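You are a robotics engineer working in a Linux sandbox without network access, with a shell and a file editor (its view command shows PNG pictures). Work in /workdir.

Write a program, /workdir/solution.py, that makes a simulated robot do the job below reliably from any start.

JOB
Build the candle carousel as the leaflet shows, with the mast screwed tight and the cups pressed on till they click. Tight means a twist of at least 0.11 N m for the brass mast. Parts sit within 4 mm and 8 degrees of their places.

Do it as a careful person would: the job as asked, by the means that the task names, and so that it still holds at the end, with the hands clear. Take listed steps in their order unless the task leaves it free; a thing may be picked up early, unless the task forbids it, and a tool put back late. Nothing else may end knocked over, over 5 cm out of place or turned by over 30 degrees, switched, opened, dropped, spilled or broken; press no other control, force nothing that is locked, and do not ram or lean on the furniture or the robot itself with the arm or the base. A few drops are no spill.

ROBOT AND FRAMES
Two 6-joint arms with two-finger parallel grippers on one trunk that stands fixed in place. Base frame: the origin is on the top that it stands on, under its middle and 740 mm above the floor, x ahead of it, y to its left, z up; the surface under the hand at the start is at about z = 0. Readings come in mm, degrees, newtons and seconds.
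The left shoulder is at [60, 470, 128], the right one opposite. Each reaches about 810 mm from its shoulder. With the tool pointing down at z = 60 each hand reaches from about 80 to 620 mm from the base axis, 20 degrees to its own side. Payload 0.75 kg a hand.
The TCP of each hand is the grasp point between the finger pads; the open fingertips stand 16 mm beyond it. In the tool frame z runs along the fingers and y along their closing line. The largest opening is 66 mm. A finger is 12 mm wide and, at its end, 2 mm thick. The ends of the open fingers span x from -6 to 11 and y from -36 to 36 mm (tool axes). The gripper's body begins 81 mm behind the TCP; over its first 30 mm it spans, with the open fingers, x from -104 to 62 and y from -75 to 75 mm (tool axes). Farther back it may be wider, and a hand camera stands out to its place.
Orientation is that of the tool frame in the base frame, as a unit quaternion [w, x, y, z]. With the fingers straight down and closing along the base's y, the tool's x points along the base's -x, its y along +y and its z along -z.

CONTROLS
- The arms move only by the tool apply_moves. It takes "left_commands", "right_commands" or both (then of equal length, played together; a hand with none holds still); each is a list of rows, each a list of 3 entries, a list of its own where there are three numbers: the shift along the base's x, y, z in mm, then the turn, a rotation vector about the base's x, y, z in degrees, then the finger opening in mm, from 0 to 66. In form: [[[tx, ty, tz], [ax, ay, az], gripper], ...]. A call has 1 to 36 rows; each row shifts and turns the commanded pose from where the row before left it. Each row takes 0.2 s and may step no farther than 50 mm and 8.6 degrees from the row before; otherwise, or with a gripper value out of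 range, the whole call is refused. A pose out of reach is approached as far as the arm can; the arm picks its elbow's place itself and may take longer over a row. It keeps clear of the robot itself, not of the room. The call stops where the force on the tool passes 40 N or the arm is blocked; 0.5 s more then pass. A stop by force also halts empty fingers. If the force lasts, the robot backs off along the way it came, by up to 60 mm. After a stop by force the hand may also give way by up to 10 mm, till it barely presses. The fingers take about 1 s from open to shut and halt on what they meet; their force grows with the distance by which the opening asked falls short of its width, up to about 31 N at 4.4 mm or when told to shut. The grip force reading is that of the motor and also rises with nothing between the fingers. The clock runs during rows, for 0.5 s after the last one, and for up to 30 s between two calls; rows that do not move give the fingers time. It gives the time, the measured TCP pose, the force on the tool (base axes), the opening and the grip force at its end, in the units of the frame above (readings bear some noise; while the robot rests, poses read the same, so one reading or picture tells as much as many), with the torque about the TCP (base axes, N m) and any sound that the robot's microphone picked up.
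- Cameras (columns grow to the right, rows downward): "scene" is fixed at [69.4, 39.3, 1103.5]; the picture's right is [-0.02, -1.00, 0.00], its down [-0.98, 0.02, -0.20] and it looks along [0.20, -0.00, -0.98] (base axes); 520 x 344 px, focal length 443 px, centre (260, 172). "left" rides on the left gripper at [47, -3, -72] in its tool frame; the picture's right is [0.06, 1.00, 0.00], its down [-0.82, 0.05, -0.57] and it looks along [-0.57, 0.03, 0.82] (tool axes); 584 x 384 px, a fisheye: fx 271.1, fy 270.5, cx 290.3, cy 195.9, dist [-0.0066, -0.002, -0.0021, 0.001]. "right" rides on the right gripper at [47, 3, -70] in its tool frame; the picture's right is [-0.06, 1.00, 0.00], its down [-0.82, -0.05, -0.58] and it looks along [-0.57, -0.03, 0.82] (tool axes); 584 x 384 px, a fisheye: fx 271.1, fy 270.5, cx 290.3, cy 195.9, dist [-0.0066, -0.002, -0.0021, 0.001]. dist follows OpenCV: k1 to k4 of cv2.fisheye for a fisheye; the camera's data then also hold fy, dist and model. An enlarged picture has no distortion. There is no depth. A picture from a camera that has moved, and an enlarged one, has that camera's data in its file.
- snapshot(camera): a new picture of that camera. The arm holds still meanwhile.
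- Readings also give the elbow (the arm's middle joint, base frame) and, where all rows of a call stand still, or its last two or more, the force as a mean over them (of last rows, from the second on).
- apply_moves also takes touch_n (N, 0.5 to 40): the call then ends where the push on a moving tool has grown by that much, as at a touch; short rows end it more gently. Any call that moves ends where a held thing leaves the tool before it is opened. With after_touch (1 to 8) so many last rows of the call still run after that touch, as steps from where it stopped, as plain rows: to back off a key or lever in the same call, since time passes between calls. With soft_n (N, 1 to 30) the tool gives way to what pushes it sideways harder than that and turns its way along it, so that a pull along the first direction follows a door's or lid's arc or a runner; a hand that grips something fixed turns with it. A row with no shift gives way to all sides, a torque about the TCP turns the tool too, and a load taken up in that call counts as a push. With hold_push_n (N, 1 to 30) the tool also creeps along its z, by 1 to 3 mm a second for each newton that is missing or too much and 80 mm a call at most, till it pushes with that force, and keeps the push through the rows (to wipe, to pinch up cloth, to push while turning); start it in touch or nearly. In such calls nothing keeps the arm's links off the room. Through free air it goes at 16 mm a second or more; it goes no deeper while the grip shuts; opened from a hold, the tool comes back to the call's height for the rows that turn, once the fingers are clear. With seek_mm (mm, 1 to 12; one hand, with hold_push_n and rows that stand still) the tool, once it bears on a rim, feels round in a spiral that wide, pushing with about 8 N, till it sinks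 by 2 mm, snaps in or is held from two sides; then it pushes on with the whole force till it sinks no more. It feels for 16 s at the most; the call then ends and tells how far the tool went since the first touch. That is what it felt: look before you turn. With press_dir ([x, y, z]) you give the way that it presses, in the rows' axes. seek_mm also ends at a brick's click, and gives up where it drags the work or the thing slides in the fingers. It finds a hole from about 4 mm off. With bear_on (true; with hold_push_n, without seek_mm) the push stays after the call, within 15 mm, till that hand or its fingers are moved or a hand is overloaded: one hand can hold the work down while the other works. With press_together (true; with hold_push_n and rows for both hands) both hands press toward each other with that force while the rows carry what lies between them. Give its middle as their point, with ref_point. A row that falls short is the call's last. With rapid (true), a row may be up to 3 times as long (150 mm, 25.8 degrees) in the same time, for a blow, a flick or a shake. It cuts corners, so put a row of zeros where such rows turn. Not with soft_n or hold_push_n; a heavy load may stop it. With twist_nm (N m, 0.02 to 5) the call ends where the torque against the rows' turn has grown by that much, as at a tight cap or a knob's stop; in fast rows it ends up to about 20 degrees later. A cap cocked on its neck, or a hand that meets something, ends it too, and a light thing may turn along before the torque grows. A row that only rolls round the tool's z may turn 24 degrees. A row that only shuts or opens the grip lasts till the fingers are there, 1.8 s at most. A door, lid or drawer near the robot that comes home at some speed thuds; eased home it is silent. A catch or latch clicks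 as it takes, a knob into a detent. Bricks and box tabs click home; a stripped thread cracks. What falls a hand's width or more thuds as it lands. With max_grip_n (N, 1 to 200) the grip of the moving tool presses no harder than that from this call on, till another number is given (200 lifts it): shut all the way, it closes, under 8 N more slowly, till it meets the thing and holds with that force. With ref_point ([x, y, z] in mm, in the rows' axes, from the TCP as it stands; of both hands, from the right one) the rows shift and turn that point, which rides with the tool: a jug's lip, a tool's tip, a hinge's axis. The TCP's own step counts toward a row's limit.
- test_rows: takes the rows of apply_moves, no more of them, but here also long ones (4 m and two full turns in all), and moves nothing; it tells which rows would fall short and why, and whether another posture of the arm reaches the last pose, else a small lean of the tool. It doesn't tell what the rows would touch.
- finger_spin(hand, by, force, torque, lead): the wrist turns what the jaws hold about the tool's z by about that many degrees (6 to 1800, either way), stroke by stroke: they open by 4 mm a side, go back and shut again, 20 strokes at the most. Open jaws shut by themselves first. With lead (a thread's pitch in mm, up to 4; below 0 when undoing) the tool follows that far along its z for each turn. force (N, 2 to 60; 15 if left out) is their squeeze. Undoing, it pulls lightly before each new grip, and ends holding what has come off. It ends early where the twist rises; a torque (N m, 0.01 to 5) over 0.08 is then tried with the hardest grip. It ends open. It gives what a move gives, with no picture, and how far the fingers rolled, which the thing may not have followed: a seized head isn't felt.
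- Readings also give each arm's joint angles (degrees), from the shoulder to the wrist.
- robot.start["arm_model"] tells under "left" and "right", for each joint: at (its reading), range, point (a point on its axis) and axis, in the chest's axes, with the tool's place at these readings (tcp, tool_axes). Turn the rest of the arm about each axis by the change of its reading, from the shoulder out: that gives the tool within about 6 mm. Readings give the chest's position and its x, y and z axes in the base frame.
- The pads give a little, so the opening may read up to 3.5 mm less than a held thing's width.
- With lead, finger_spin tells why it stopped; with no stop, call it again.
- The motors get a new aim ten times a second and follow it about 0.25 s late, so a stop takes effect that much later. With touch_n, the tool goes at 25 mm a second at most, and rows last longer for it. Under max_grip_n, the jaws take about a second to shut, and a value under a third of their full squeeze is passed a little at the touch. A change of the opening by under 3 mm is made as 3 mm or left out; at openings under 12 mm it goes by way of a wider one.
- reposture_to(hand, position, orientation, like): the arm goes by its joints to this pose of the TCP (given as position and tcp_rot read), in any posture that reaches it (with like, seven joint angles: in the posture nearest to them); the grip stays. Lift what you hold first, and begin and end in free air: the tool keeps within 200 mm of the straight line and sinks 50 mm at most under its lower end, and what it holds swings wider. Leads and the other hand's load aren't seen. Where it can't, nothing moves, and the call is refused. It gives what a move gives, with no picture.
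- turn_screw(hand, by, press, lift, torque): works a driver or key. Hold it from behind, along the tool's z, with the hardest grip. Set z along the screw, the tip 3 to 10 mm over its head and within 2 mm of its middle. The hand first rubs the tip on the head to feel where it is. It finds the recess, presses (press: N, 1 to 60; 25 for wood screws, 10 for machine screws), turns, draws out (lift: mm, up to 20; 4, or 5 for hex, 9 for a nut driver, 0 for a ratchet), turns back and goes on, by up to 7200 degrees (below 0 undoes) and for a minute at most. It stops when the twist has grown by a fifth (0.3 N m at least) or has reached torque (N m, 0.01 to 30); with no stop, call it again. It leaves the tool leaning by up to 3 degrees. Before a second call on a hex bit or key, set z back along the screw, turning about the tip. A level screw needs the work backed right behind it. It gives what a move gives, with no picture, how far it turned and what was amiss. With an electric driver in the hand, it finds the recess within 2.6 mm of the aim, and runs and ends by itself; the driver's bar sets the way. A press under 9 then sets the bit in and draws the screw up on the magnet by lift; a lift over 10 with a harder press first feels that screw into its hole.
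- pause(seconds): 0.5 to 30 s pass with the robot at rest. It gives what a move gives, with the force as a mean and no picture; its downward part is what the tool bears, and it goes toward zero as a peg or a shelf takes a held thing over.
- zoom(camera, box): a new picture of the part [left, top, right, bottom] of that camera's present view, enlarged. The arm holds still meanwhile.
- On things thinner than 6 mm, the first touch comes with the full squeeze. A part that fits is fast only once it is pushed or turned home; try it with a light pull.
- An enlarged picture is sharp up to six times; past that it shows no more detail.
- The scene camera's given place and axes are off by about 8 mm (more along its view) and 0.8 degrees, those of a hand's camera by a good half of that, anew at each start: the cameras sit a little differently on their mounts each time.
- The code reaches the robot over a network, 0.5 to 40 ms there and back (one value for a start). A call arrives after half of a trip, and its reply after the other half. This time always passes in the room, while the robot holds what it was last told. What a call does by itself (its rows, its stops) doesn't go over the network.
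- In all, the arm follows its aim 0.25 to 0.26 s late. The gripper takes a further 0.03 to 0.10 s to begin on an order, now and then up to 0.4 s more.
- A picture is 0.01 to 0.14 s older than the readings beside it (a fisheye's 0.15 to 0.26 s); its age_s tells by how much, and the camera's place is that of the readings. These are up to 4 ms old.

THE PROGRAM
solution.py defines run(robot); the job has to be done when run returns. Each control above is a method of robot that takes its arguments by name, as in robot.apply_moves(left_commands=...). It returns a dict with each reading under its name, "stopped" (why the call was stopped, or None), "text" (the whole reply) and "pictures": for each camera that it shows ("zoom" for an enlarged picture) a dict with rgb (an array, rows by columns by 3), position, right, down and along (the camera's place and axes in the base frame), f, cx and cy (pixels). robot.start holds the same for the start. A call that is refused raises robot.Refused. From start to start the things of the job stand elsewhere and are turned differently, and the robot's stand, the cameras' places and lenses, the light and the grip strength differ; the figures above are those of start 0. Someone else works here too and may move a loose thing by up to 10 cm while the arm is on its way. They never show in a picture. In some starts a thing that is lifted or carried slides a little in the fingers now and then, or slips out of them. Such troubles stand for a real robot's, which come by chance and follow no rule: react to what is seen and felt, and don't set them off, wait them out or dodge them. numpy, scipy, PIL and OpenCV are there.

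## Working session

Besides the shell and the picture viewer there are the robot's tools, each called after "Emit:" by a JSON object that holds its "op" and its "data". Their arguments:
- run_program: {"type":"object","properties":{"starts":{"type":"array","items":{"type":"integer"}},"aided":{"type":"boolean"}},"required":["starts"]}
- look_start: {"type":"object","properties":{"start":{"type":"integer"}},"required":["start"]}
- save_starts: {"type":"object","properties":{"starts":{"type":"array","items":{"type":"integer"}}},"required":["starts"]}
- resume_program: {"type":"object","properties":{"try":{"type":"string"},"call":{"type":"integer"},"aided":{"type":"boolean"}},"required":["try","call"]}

Start 0 reads:
clock: 0.0
left_position: [394.9, 469.9, 203.4]
left_tcp_rot: [-0.006, 0.0, 1.0, 0.002]
left_force: [0.3, 0.4, -0.1]
left_wrist_torque: [-0.01, -0.02, 0.02]
left_gripper_width: 65.9
left_finger_force: 0.1
left_joint angles: [0.2, -3.9, 0.0, 99.3, -0.2, 85.4, 0.1]
left_elbow: [99.0, 470.0, 431.2]
right_position: [267.1, -353.6, 312.2]
right_tcp_rot: [-0.006, -0.001, 1.0, -0.003]
right_force: [0.1, 0.6, 0.1]
right_wrist_torque: [-0.01, 0.0, 0.0]
right_gripper_width: 65.9
right_finger_force: 0.2
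right_joint angles: [29.3, -20.3, 0.0, 94.5, 0.0, 106.7, 29.2]
right_elbow: [18.1, -493.9, 430.0]
chest position: [0.1, -0.0, 128.1]
chest axes: [[1.0, 0.0004, 0.0], [-0.0004, 1.0, 0.0], [0.0, 0.0, 1.0]]
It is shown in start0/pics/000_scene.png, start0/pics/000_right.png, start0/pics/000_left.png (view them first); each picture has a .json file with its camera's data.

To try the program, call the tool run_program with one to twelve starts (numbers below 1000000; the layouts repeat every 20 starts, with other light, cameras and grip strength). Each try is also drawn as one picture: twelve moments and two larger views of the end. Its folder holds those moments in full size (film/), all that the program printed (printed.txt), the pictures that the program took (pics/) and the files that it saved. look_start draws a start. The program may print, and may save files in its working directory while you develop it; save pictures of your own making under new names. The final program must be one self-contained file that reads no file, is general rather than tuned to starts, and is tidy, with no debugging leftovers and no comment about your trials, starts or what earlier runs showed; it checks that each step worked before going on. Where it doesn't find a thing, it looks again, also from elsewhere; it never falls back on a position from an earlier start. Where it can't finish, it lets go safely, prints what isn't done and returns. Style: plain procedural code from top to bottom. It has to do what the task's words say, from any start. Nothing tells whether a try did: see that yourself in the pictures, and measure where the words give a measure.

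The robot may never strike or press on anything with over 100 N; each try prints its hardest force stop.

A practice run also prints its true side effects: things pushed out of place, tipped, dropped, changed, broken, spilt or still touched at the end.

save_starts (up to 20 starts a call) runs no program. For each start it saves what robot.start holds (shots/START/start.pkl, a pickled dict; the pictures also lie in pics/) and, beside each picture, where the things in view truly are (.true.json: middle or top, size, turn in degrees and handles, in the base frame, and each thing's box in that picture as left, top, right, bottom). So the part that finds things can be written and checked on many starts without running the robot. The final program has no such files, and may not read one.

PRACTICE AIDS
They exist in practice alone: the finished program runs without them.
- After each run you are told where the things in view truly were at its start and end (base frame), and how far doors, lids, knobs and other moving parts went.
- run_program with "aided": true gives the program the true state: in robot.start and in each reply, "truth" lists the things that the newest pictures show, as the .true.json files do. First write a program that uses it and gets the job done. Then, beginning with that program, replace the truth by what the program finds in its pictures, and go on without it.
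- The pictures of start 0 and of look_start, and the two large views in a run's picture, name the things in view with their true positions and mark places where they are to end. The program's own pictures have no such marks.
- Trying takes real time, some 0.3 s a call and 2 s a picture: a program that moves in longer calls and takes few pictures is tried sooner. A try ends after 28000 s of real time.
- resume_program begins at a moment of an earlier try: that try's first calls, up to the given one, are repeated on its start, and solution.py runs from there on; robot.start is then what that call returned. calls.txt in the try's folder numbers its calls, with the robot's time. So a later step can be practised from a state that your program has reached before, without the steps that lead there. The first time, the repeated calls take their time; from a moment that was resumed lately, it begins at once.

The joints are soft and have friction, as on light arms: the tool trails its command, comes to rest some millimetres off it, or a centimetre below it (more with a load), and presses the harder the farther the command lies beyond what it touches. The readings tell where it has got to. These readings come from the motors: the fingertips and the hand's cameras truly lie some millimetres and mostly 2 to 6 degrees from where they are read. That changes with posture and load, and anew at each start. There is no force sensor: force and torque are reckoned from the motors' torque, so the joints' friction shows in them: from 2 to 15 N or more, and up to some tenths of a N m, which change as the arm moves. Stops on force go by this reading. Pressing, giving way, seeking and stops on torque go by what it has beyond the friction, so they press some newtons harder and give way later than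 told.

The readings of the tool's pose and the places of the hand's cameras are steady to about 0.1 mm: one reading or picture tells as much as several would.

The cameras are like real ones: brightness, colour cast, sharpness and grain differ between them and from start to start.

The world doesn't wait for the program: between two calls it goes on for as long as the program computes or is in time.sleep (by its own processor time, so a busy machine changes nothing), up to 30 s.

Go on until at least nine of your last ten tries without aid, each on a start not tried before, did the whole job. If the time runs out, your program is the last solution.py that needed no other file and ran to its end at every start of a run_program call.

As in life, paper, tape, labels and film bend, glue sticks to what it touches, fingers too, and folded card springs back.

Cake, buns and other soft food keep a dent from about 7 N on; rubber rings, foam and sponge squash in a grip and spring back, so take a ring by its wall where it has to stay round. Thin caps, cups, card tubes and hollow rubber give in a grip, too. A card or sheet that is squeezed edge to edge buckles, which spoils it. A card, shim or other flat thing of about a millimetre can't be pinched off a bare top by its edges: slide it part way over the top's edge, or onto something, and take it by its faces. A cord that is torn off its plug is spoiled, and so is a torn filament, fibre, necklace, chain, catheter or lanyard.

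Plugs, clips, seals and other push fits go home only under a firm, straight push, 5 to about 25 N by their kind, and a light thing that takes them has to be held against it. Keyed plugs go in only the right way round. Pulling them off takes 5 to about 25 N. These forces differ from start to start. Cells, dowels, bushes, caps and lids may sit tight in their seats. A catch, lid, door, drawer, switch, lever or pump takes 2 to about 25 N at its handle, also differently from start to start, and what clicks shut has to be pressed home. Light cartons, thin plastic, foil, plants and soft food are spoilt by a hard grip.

```bash
cd /workdir; ls -laR . | head -50; nproc; free -g; python3 -V
```

```text
.:
total 16
drwxr-xr-x  4 agent agent 4096 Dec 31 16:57 .
drwxr-xr-x 22 root  root  4096 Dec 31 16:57 ..
drwxr-xr-x  2 agent agent 4096 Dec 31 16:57 pics
drwxr-xr-x  3 agent agent 4096 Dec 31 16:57 start0

./pics:
total 8
drwxr-xr-x 2 agent agent 4096 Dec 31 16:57 .
drwxr-xr-x 4 agent agent 4096 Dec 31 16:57 ..

./start0:
total 12
drwxr-xr-x 3 agent agent 4096 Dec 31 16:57 .
drwxr-xr-x 4 agent agent 4096 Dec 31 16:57 ..
drwxr-xr-x 2 agent agent 4096 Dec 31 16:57 pics

./start0/pics:
total 792
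drwxr-xr-x 2 agent agent   4096 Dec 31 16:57 .
drwxr-xr-x 3 agent agent   4096 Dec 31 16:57 ..
-rw-r--r-- 1 agent agent    270 Jan  1  1970 000_left.json
-rw-r--r-- 1 agent agent 256172 Jan  1  1970 000_left.png
-rw-r--r-- 1 agent agent    274 Jan  1  1970 000_right.json
-rw-r--r-- 1 agent agent 278946 Jan  1  1970 000_right.png
-rw-r--r-- 1 agent agent    194 Jan  1  1970 000_scene.json
-rw-r--r-- 1 agent agent 246169 Jan  1  1970 000_scene.png
2
               total        used        free      shared  buff/cache   available
Mem:               3           0           3           0           0           3
Swap:              0           0           0
Python 3.13.15
```

View /workdir/start0/pics/000_scene.png

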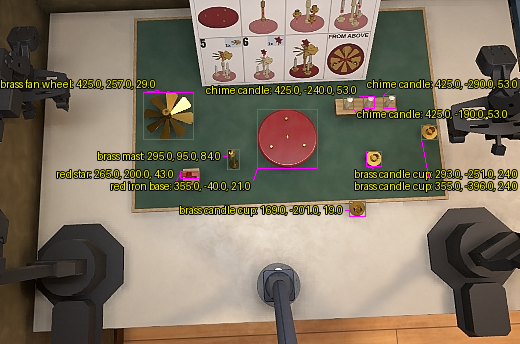

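View /workdir/start0/pics/000_right.png

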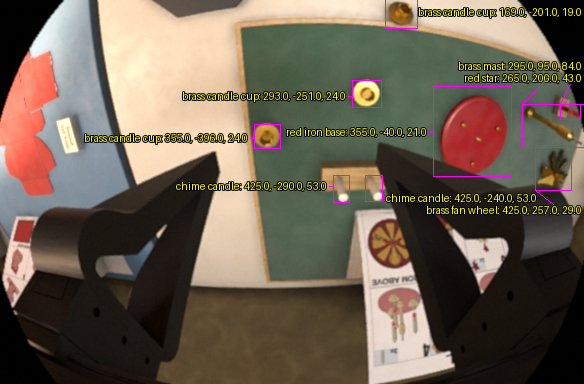

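View /workdir/start0/pics/000_left.png

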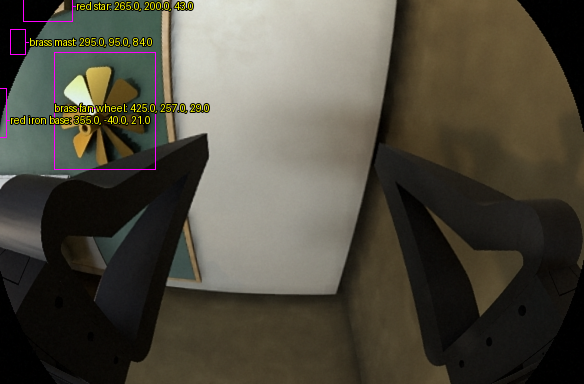

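Emit:
{"op": "save_starts", "data": {"starts": [0,1,2,3,4,5,6,7,8,9,10,11,12,13,14,15,16,17,18,19]}}

```text
shots/0: start.pkl, pics/000_scene.true.json, pics/000_right.true.json, pics/000_left.true.json
shots/1: start.pkl, pics/000_scene.true.json, pics/000_right.true.json, pics/000_left.true.json
shots/2: start.pkl, pics/000_scene.true.json, pics/000_right.true.json, pics/000_left.true.json
shots/3: start.pkl, pics/000_scene.true.json, pics/000_right.true.json, pics/000_left.true.json
shots/4: start.pkl, pics/000_scene.true.json, pics/000_right.true.json, pics/000_left.true.json
shots/5: start.pkl, pics/000_scene.true.json, pics/000_right.true.json, pics/000_left.true.json
shots/6: start.pkl, pics/000_scene.true.json, pics/000_right.true.json, pics/000_left.true.json
shots/7: start.pkl, pics/000_scene.true.json, pics/000_right.true.json, pics/000_left.true.json
shots/8: start.pkl, pics/000_scene.true.json, pics/000_right.true.json, pics/000_left.true.json
shots/9: start.pkl, pics/000_scene.true.json, pics/000_right.true.json, pics/000_left.true.json
shots/10: start.pkl, pics/000_scene.true.json, pics/000_right.true.json, pics/000_left.true.json
shots/11: start.pkl, pics/000_scene.true.json, pics/000_right.true.json, pics/000_left.true.json
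shots/12: start.pkl, pics/000_scene.true.json, pics/000_right.true.json, pics/000_left.true.json
shots/13: start.pkl, pics/000_scene.true.json, pics/000_right.true.json, pics/000_left.true.json
shots/14: start.pkl, pics/000_scene.true.json, pics/000_right.true.json, pics/000_left.true.json
shots/15: start.pkl, pics/000_scene.true.json, pics/000_right.true.json, pics/000_left.true.json
shots/16: start.pkl, pics/000_scene.true.json, pics/000_right.true.json, pics/000_left.true.json
shots/17: start.pkl, pics/000_scene.true.json, pics/000_right.true.json, pics/000_left.true.json
shots/18: start.pkl, pics/000_scene.true.json, pics/000_right.true.json, pics/000_left.true.json
shots/19: start.pkl, pics/000_scene.true.json, pics/000_right.true.json, pics/000_left.true.json
```

```bash
cd /workdir; cat start0/pics/*.json; pip list 2>/dev/null
```

```text
{"position": [348.8, 467.6, 275.0], "right": [-0.0583, 0.9983, 0.0041], "down": [0.824, 0.0457, 0.5649], "along": [0.5637, 0.0363, -0.8252], "f": 271.1, "cx": 290.3, "cy": 195.9, "fy": 270.5, "dist": [-0.0066, -0.002, -0.0021, 0.001], "model": "fisheye", "age_s": 0.219}{"position": [221.2, -348.9, 383.1], "right": [0.0593, 0.9982, -0.0085], "down": [0.8235, -0.0441, 0.5655], "along": [0.5641, -0.0406, -0.8247], "f": 271.1, "cx": 290.3, "cy": 195.9, "fy": 270.5, "dist": [-0.0066, -0.002, -0.0021, 0.001], "model": "fisheye", "age_s": 0.201}{"position": [69.4, 39.3, 1103.5], "right": [-0.0214, -0.9998, 0.0], "down": [-0.9805, 0.021, -0.1954], "along": [0.1954, -0.0042, -0.9807], "f": 443.4, "cx": 260.0, "cy": 172.0, "age_s": 0.094}
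```

```bash
cd /workdir; ls -la shots/0 shots/0/pics; cat shots/0/pics/000_scene.true.json; echo; python3 -c "
import pickle
d=pickle.load(open('shots/0/start.pkl','rb'))
for k,v in d.items():
    if k=='pictures':
        for c,p in v.items(): print(c,{a:(b if a!='rgb' else b.shape) for a,b in p.items()})
    else: print(k,':',v)
import numpy,scipy,cv2,PIL; print(numpy.__version__,scipy.__version__,cv2.__version__,PIL.__version__)
"; python3 -c "import matplotlib" ; python3 -c "import torch"; python3 -c "import sklearn"; which gcc g++ cc
```

```text
shots/0:
total 1856
drwxr-xr-x  3 agent agent    4096 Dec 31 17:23 .
drwxr-xr-x 22 agent agent    4096 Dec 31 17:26 ..
drwxr-xr-x  2 agent agent    4096 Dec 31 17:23 pics
-rw-r--r--  1 agent agent 1887051 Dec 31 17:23 start.pkl

shots/0/pics:
total 804
drwxr-xr-x 2 agent agent   4096 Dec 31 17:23 .
drwxr-xr-x 3 agent agent   4096 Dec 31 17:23 ..
-rw-r--r-- 1 agent agent    270 Jan  1  1970 000_left.json
-rw-r--r-- 1 agent agent 266368 Jan  1  1970 000_left.png
-rw-r--r-- 1 agent agent   1535 Jan  1  1970 000_left.true.json
-rw-r--r-- 1 agent agent    274 Jan  1  1970 000_right.json
-rw-r--r-- 1 agent agent 277794 Jan  1  1970 000_right.png
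-rw-r--r-- 1 agent agent   1689 Jan  1  1970 000_right.true.json
-rw-r--r-- 1 agent agent    194 Jan  1  1970 000_scene.json
-rw-r--r-- 1 agent agent 240103 Jan  1  1970 000_scene.png
-rw-r--r-- 1 agent agent   1718 Jan  1  1970 000_scene.true.json
{"time_s": 0.0, "things": [{"name": "chime candle", "centre": [425.0, -190.0, 53.0], "size": [13.0, 12.0, 75.0], "yaw": -90.0, "tilt": 0, "foot_top_z": [15.0, 90.0], "box": [343, 97, 353, 109]}, {"name": "chime candle", "centre": [425.0, -240.0, 53.0], "size": [13.0, 12.0, 75.0], "yaw": -90.0, "tilt": 0, "foot_top_z": [15.0, 90.0], "box": [363, 96, 374, 108]}, {"name": "chime candle", "centre": [425.0, -290.0, 53.0], "size": [13.0, 12.0, 75.0], "yaw": -90.0, "tilt": 0, "foot_top_z": [15.0, 90.0], "box": [383, 95, 395, 108]}, {"name": "brass fan wheel", "centre": [425.0, 257.0, 29.0], "size": [122.0, 122.0, 40.0], "yaw": -99.0, "tilt": 0, "foot_top_z": [9.0, 49.0], "box": [143, 92, 193, 139]}, {"name": "red star", "centre": [265.0, 200.0, 43.0], "size": [46.0, 10.0, 60.0], "yaw": -90.0, "tilt": 0, "foot_top_z": [13.0, 73.0], "box": [180, 171, 199, 178]}, {"name": "brass mast", "centre": [295.0, 95.0, 84.0], "size": [24.0, 24.0, 150.0], "yaw": -90.0, "tilt": 0, "foot_top_z": [9.0, 159.0], "box": [227, 149, 239, 169]}, {"name": "brass candle cup", "centre": [293.0, -251.0, 24.0], "size": [38.0, 38.0, 29.0], "yaw": 38.0, "tilt": 0, "foot_top_z": [9.0, 38.0], "box": [366, 151, 381, 166]}, {"name": "brass candle cup", "centre": [169.0, -201.0, 19.0], "size": [38.0, 38.0, 29.0], "yaw": 97.0, "tilt": 19, "foot_top_z": [-2.0, 40.0], "box": [349, 201, 365, 216]}, {"name": "brass candle cup", "centre": [355.0, -396.0, 24.0], "size": [38.0, 38.0, 29.0], "yaw": 152.0, "tilt": 0, "foot_top_z": [9.0, 38.0], "box": [421, 125, 437, 139]}, {"name":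 "red iron base", "centre": [355.0, -40.0, 21.0], "size": [150.0, 150.0, 24.0], "yaw": -90.0, "tilt": 0, "foot_top_z": [9.0, 33.0], "box": [257, 109, 317, 168]}]}
stopped : None
text : clock: 0.0
left_position: [394.9, 469.9, 203.4]
left_tcp_rot: [-0.006, 0.0, 1.0, 0.002]
left_force: [0.3, 0.4, -0.1]
left_wrist_torque: [-0.01, -0.02, 0.02]
left_gripper_width: 65.9
left_finger_force: 0.1
left_joint angles: [0.2, -3.9, 0.0, 99.3, -0.2, 85.4, 0.1]
left_elbow: [99.0, 470.0, 431.2]
right_position: [267.1, -353.6, 312.2]
right_tcp_rot: [-0.006, -0.001, 1.0, -0.003]
right_force: [0.1, 0.6, 0.1]
right_wrist_torque: [-0.01, 0.0, 0.0]
right_gripper_width: 65.9
right_finger_force: 0.2
right_joint angles: [29.3, -20.3, 0.0, 94.5, 0.0, 106.7, 29.2]
right_elbow: [18.1, -493.9, 430.0]
chest position: [0.1, -0.0, 128.1]
chest axes: [[1.0, 0.0004, 0.0], [-0.0004, 1.0, 0.0], [0.0, 0.0, 1.0]]
clock : 0.0
left_position : [394.9, 469.9, 203.4]
left_tcp_rot : [-0.006, 0.0, 1.0, 0.002]
left_force : [0.3, 0.4, -0.1]
left_wrist_torque : [-0.01, -0.02, 0.02]
left_gripper_width : 65.9
left_finger_force : 0.1
left_joint angles : [0.2, -3.9, 0.0, 99.3, -0.2, 85.4, 0.1]
left_elbow : [99.0, 470.0, 431.2]
right_position : [267.1, -353.6, 312.2]
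right_tcp_rot : [-0.006, -0.001, 1.0, -0.003]
right_force : [0.1, 0.6, 0.1]
right_wrist_torque : [-0.01, 0.0, 0.0]
right_gripper_width : 65.9
right_finger_force : 0.2
right_joint angles : [29.3, -20.3, 0.0, 94.5, 0.0, 106.7, 29.2]
right_elbow : [18.1, -493.9, 430.0]
chest position : [0.1, -0.0, 128.1]
chest axes : [[1.0, 0.0004, 0.0], [-0.0004, 1.0, 0.0], [0.0, 0.0, 1.0]]
scene {'position': array([  69.4,   39.3, 1103.5]), 'right': array([-0.0214, -0.9998,  0.    ]), 'down': array([-0.9805,  0.021 , -0.1954]), 'along': array([ 0.1954, -0.0042, -0.9807]), 'f': 443.4, 'cx': 260.0, 'cy': 172.0, 'age_s': 0.094, 'rgb': (344, 520, 3)}
right {'position': array([ 221.2, -348.9,  383.1]), 'right': array([ 0.0593,  0.9982, -0.0085]), 'down': array([ 0.8235, -0.0441,  0.5655]), 'along': array([ 0.5641, -0.0406, -0.8247]), 'f': 271.1, 'cx': 290.3, 'cy': 195.9, 'fy': 270.5, 'dist': array([-0.0066, -0.002 , -0.0021,  0.001 ]), 'model': 'fisheye', 'age_s': 0.201, 'rgb': (384, 584, 3)}
left {'position': array([348.8, 467.6, 275. ]), 'right': array([-0.0583,  0.9983,  0.0041]), 'down': array([0.824 , 0.0457, 0.5649]), 'along': array([ 0.5637,  0.0363, -0.8252]), 'f': 271.1, 'cx': 290.3, 'cy': 195.9, 'fy': 270.5, 'dist': array([-0.0066, -0.002 , -0.0021,  0.001 ]), 'model': 'fisheye', 'age_s': 0.219, 'rgb': (384, 584, 3)}
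arm_model : {'left': {'at': [0.17, -3.9, 0.0, 99.26, -0.19, 85.41, 0.09], 'range': [[-175.0, 175.0], [-104.0, 70.0], [0.0, 0.0], [2.0, 178.0], [-175.0, 175.0], [-105.0, 126.0], [-175.0, 175.0]], 'point': [[60.0, 470.0, -48.0], [60.0, 470.0, 0.0], [60.0, 470.0, 0.0], [99.0, 469.9, 303.4], [298.1, 469.3, 284.7], [397.7, 469.0, 275.4], [396.3, 469.4, 170.6]], 'axis': [[0.0, 0.0, -1.0], [0.0029, 1.0, 0.0], [0.0, 0.0, 0.0], [0.0029, 1.0, 0.0], [-0.9956, 0.0029, 0.0934], [0.0032, 1.0, 0.0033], [0.0133, -0.0034, 0.9999]], 'slides': [False, False, False, False, False, False, False], 'tcp': [395.1, 469.7, 75.6], 'tool_axes': [[-0.9999, 0.0007, 0.0126], [0.0008, 1.0, 0.0033], [-0.0126, 0.0034, -0.9999]]}, 'right': {'at': [29.34, -20.33, 0.0, 94.51, -0.02, 106.66, 29.23], 'range': [[-175.0, 175.0], [-104.0, 70.0], [0.0, 0.0], [2.0, 178.0], [-175.0, 175.0], [-105.0, 126.0], [-175.0, 175.0]], 'point': [[60.0, -470.0, -48.0], [60.0, -470.0, 0.0], [60.0, -470.0, 0.0], [17.8, -493.7, 302.0], [185.5, -399.4, 356.6], [269.4, -352.3, 383.8], [268.1, -353.1, 279.1]], 'axis': [[0.0, 0.0, 1.0], [-0.49, 0.8717, 0.0], [0.0, 0.0, 0.0], [-0.49, 0.8717, 0.0], [0.8387, 0.4715, 0.2727], [-0.49, 0.8717, -0.0003], [-0.0127, -0.0074, -0.9999]], 'slides': [False, False, False, False, False, False, False], 'tcp': [267.0, -353.8, 184.1], 'tool_axes': [[-0.9999, -0.001, 0.0119], [-0.0011, 1.0, -0.0074], [-0.0119, -0.0074, -0.9999]]}}
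2.3.5 1.16.1 4.12.0 12.3.0Traceback (most recent call last):
  File "<string>", line 1, in <module>
    import matplotlib
ModuleNotFoundError: No module named 'matplotlib'
Traceback (most recent call last):
  File "<string>", line 1, in <module>
    import torch
ModuleNotFoundError: No module named 'torch'
Traceback (most recent call last):
  File "<string>", line 1, in <module>
    import sklearn
ModuleNotFoundError: No module named 'sklearn'
which: no gcc in (/usr/local/sbin:/usr/local/bin:/usr/sbin:/usr/bin:/sbin:/bin)
which: no g++ in (/usr/local/sbin:/usr/local/bin:/usr/sbin:/usr/bin:/sbin:/bin)
which: no cc in (/usr/local/sbin:/usr/local/bin:/usr/sbin:/usr/bin:/sbin:/bin)
```

```bash
cd /workdir; mkdir -p view; python3 -c "
import cv2,numpy as np,json
ims=[cv2.imread(f'shots/{i}/pics/000_scene.png') for i in range(20)]
for i,im in enumerate(ims): cv2.putText(im,str(i),(5,20),0,0.7,(0,255,255),2)
cv2.imwrite('view/a.png',np.vstack([np.hstack(ims[r*3:r*3+3]) for r in range(3)]))
ims.append(ims[0]*0)
cv2.imwrite('view/b.png',np.vstack([np.hstack(ims[r*3:r*3+3]) for r in range(3,7)]))
for i in range(20):
    t=json.load(open(f'shots/{i}/pics/000_scene.true.json'))
    print(i)
    for th in t['things']: print('   ',th['name'],th['centre'],th['size'],th['yaw'],th['tilt'],th['foot_top_z'])
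" > view/truth.txt; head -70 view/truth.txt
cat > solution.py <<'E'
def run(robot):
    r=robot.zoom(camera="scene",box=[180,0,390,100])
    print(r["text"])
    r=robot.zoom(camera="scene",box=[190,0,290,90])
    r=robot.zoom(camera="scene",box=[280,0,380,90])
    r=robot.zoom(camera="scene",box=[130,80,260,190])
    r=robot.zoom(camera="scene",box=[245,95,335,180])
    r=robot.zoom(camera="scene",box=[320,80,450,225])
    r=robot.zoom(camera="right",box=[330,190,480,384])
    r=robot.zoom(camera="right",box=[430,70,584,200])
    r=robot.zoom(camera="right",box=[310,60,410,220])
    for k,p in r["pictures"].items(): print(k,{a:(b if a!='rgb' else b.shape) for a,b in p.items()})
E
```

```text
0
    chime candle [425.0, -190.0, 53.0] [13.0, 12.0, 75.0] -90.0 0 [15.0, 90.0]
    chime candle [425.0, -240.0, 53.0] [13.0, 12.0, 75.0] -90.0 0 [15.0, 90.0]
    chime candle [425.0, -290.0, 53.0] [13.0, 12.0, 75.0] -90.0 0 [15.0, 90.0]
    brass fan wheel [425.0, 257.0, 29.0] [122.0, 122.0, 40.0] -99.0 0 [9.0, 49.0]
    red star [265.0, 200.0, 43.0] [46.0, 10.0, 60.0] -90.0 0 [13.0, 73.0]
    brass mast [295.0, 95.0, 84.0] [24.0, 24.0, 150.0] -90.0 0 [9.0, 159.0]
    brass candle cup [293.0, -251.0, 24.0] [38.0, 38.0, 29.0] 38.0 0 [9.0, 38.0]
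    brass candle cup [169.0, -201.0, 19.0] [38.0, 38.0, 29.0] 97.0 19 [-2.0, 40.0]
    brass candle cup [355.0, -396.0, 24.0] [38.0, 38.0, 29.0] 152.0 0 [9.0, 38.0]
    red iron base [355.0, -40.0, 21.0] [150.0, 150.0, 24.0] -90.0 0 [9.0, 33.0]
1
    chime candle [425.0, -190.0, 53.0] [13.0, 12.0, 75.0] -90.0 0 [15.0, 90.0]
    chime candle [425.0, -240.0, 53.0] [13.0, 12.0, 75.0] -90.0 0 [15.0, 90.0]
    chime candle [425.0, -290.0, 53.0] [13.0, 12.0, 75.0] -90.0 0 [15.0, 90.0]
    brass fan wheel [387.0, 122.0, 29.0] [122.0, 122.0, 40.0] -92.0 0 [9.0, 49.0]
    red star [265.0, 200.0, 43.0] [46.0, 10.0, 60.0] -90.0 0 [13.0, 73.0]
    brass mast [295.0, 95.0, 84.0] [24.0, 24.0, 150.0] -90.0 0 [9.0, 159.0]
    brass candle cup [244.0, -123.0, 24.0] [38.0, 38.0, 29.0] -6.0 0 [9.0, 38.0]
    brass candle cup [429.0, -357.0, 24.0] [38.0, 38.0, 29.0] 177.0 0 [9.0, 38.0]
    brass candle cup [286.0, -256.0, 24.0] [38.0, 38.0, 29.0] 59.0 0 [9.0, 38.0]
    red iron base [355.0, -40.0, 21.0] [150.0, 150.0, 24.0] -90.0 0 [9.0, 33.0]
    green work board [445.0, -40.0, 18.0] [780.0, 520.0, 35.0] -90.0 0 [0.0, 35.0]
    leaflet [599.0, -40.0, 142.0] [420.0, 193.0, 265.0] -90.0 0 [9.0, 274.0]
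2
    chime candle [425.0, -90.0, 53.0] [13.0, 12.0, 75.0] -90.0 0 [15.0, 90.0]
    chime candle [425.0, -140.0, 53.0] [13.0, 12.0, 75.0] -90.0 0 [15.0, 90.0]
    chime candle [425.0, -190.0, 53.0] [13.0, 12.0, 75.0] -90.0 0 [15.0, 90.0]
    brass fan wheel [430.0, 372.0, 29.0] [122.0, 122.0, 40.0] 83.0 0 [9.0, 49.0]
    red star [265.0, 300.0, 43.0] [46.0, 10.0, 60.0] -90.0 0 [13.0, 73.0]
    brass mast [295.0, 195.0, 84.0] [24.0, 24.0, 150.0] -90.0 0 [9.0, 159.0]
    brass candle cup [383.0, 188.0, 24.0] [38.0, 38.0, 29.0] 155.0 0 [9.0, 38.0]
    brass candle cup [195.0, 40.0, 24.0] [38.0, 38.0, 29.0] -4.0 0 [9.0, 38.0]
    brass candle cup [234.0, -254.0, 24.0] [38.0, 38.0, 29.0] 171.0 0 [9.0, 38.0]
    red iron base [355.0, 60.0, 21.0] [150.0, 150.0, 24.0] -90.0 0 [9.0, 33.0]
    green work board [445.0, 60.0, 18.0] [780.0, 520.0, 35.0] -90.0 0 [0.0, 35.0]
    leaflet [599.0, 60.0, 142.0] [420.0, 193.0, 265.0] -90.0 0 [9.0, 274.0]
3
    chime candle [425.0, -140.0, 53.0] [13.0, 12.0, 75.0] -90.0 0 [15.0, 90.0]
    chime candle [425.0, -190.0, 53.0] [13.0, 12.0, 75.0] -90.0 0 [15.0, 90.0]
    chime candle [425.0, -240.0, 53.0] [13.0, 12.0, 75.0] -90.0 0 [15.0, 90.0]
    brass fan wheel [430.0, 313.0, 29.0] [122.0, 122.0, 40.0] -178.0 0 [9.0, 49.0]
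    red star [265.0, 250.0, 43.0] [46.0, 10.0, 60.0] -90.0 0 [13.0, 73.0]
    brass mast [295.0, 145.0, 84.0] [24.0, 24.0, 150.0] -90.0 0 [9.0, 159.0]
    brass candle cup [452.0, -295.0, 24.0] [38.0, 38.0, 29.0] -97.0 0 [9.0, 38.0]
    brass candle cup [238.0, 45.0, 24.0] [38.0, 38.0, 29.0] 73.0 0 [9.0, 38.0]
    brass candle cup [350.0, -107.0, 24.0] [38.0, 38.0, 29.0] 164.0 0 [9.0, 38.0]
    red iron base [355.0, 10.0, 21.0] [150.0, 150.0, 24.0] -90.0 0 [9.0, 33.0]
    green work board [445.0, 10.0, 18.0] [780.0, 520.0, 35.0] -90.0 0 [0.0, 35.0]
    leaflet [599.0, 10.0, 142.0] [420.0, 193.0, 265.0] -90.0 0 [9.0, 274.0]
4
    chime candle [425.0, -90.0, 53.0] [13.0, 12.0, 75.0] -90.0 0 [15.0, 90.0]
    chime candle [425.0, -140.0, 53.0] [13.0, 12.0, 75.0] -90.0 0 [15.0, 90.0]
    chime candle [425.0, -190.0, 53.0] [13.0, 12.0, 75.0] -90.0 0 [15.0, 90.0]
    brass fan wheel [435.0, 368.0, 29.0] [122.0, 122.0, 40.0] 34.0 0 [9.0, 49.0]
    red star [265.0, 300.0, 43.0] [46.0, 10.0, 60.0] -90.0 0 [13.0, 73.0]
    brass mast [295.0, 195.0, 84.0] [24.0, 24.0, 150.0] -90.0 0 [9.0, 159.0]
    brass candle cup [209.0, 265.0, 24.0] [38.0, 38.0, 29.0] -52.0 0 [9.0, 38.0]
    brass candle cup [223.0, -32.0, 24.0] [38.0, 38.0, 29.0] -132.0 0 [9.0, 38.0]
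    brass candle cup [298.0, -260.0, 24.0] [38.0, 38.0, 29.0] -164.0 0 [9.0, 38.0]
    red iron base [355.0, 60.0, 21.0] [150.0, 150.0, 24.0] -90.0 0 [9.0, 33.0]
    green work board [445.0, 60.0, 18.0] [780.0, 520.0, 35.0] -90.0 0 [0.0, 35.0]
    leaflet [599.0, 60.0, 142.0] [420.0, 193.0, 265.0] -90.0 0 [9.0, 274.0]
5
    chime candle [425.0, -90.0, 53.0] [13.0, 12.0, 75.0] -90.0 0 [15.0, 90.0]
    chime candle [425.0, -140.0, 53.0] [13.0, 12.0, 75.0] -90.0 0 [15.0, 90.0]
    chime candle [425.0, -190.0, 53.0] [13.0, 12.0, 75.0] -90.0 0 [15.0, 90.0]
    brass fan wheel [387.0, 232.0, 29.0] [122.0, 122.0, 40.0] 175.0 0 [9.0, 49.0]
    red star [265.0, 300.0, 43.0] [46.0, 10.0, 60.0] -90.0 0 [13.0, 73.0]
    brass mast [295.0, 195.0, 84.0] [24.0, 24.0, 150.0] -90.0 0 [9.0, 159.0]
```

Emit:
{"op": "run_program", "data": {"starts": [0]}}

```text
start 0: the program ran to its end; ended at 0 s after 9 calls; force stops 0; side effects: none; picture: runs/002_start0/film.png
truly, at the start (base frame, mm): chime candle middle [425.0, -190.0, 53.0], turned -90.0 degrees; chime candle middle [425.0, -240.0, 53.0], turned -90.0 degrees; chime candle middle [425.0, -290.0, 53.0], turned -90.0 degrees; brass fan wheel middle [425.0, 257.0, 29.0], turned -99.0 degrees; red star middle [265.0, 200.0, 43.0], turned -90.0 degrees; brass mast middle [295.0, 95.0, 84.0], turned -90.0 degrees; brass candle cup middle [293.0, -251.0, 24.0], turned 38.0 degrees; brass candle cup middle [169.0, -201.0, 19.0], turned 97.0 degrees; brass candle cup middle [355.0, -396.0, 24.0], turned 152.0 degrees; red iron base middle [355.0, -40.0, 21.0], turned -90.0 degrees
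truly, at the end (base frame, mm): chime candle middle [425.0, -190.0, 53.0], turned -90.0 degrees; chime candle middle [425.0, -240.0, 53.0], turned -90.0 degrees; chime candle middle [425.0, -290.0, 53.0], turned -90.0 degrees; brass fan wheel middle [425.0, 257.0, 29.0], turned -99.0 degrees; red star middle [265.0, 200.0, 43.0], turned -90.0 degrees; brass mast middle [295.0, 95.0, 84.0], turned -90.0 degrees; brass candle cup middle [293.0, -251.0, 24.0], turned 38.0 degrees; brass candle cup middle [169.0, -201.0, 19.0], turned 97.0 degrees; brass candle cup middle [355.0, -396.0, 24.0], turned 152.0 degrees; red iron base middle [355.0, -40.0, 21.0], turned -90.0 degrees
2.48 times; it has an f, cx and cy of its own
zoom {'position': array([ 221. , -348.9,  383.1]), 'right': array([ 0.0595,  0.9982, -0.0078]), 'down': array([ 0.8238, -0.0447,  0.5651]), 'along': array([ 0.5637, -0.0401, -0.825 ]), 'f': 843.2, 'cx': 39.9, 'cy': 502.9, 'age_s': 0.202, 'rgb': (584, 584, 3)}
```

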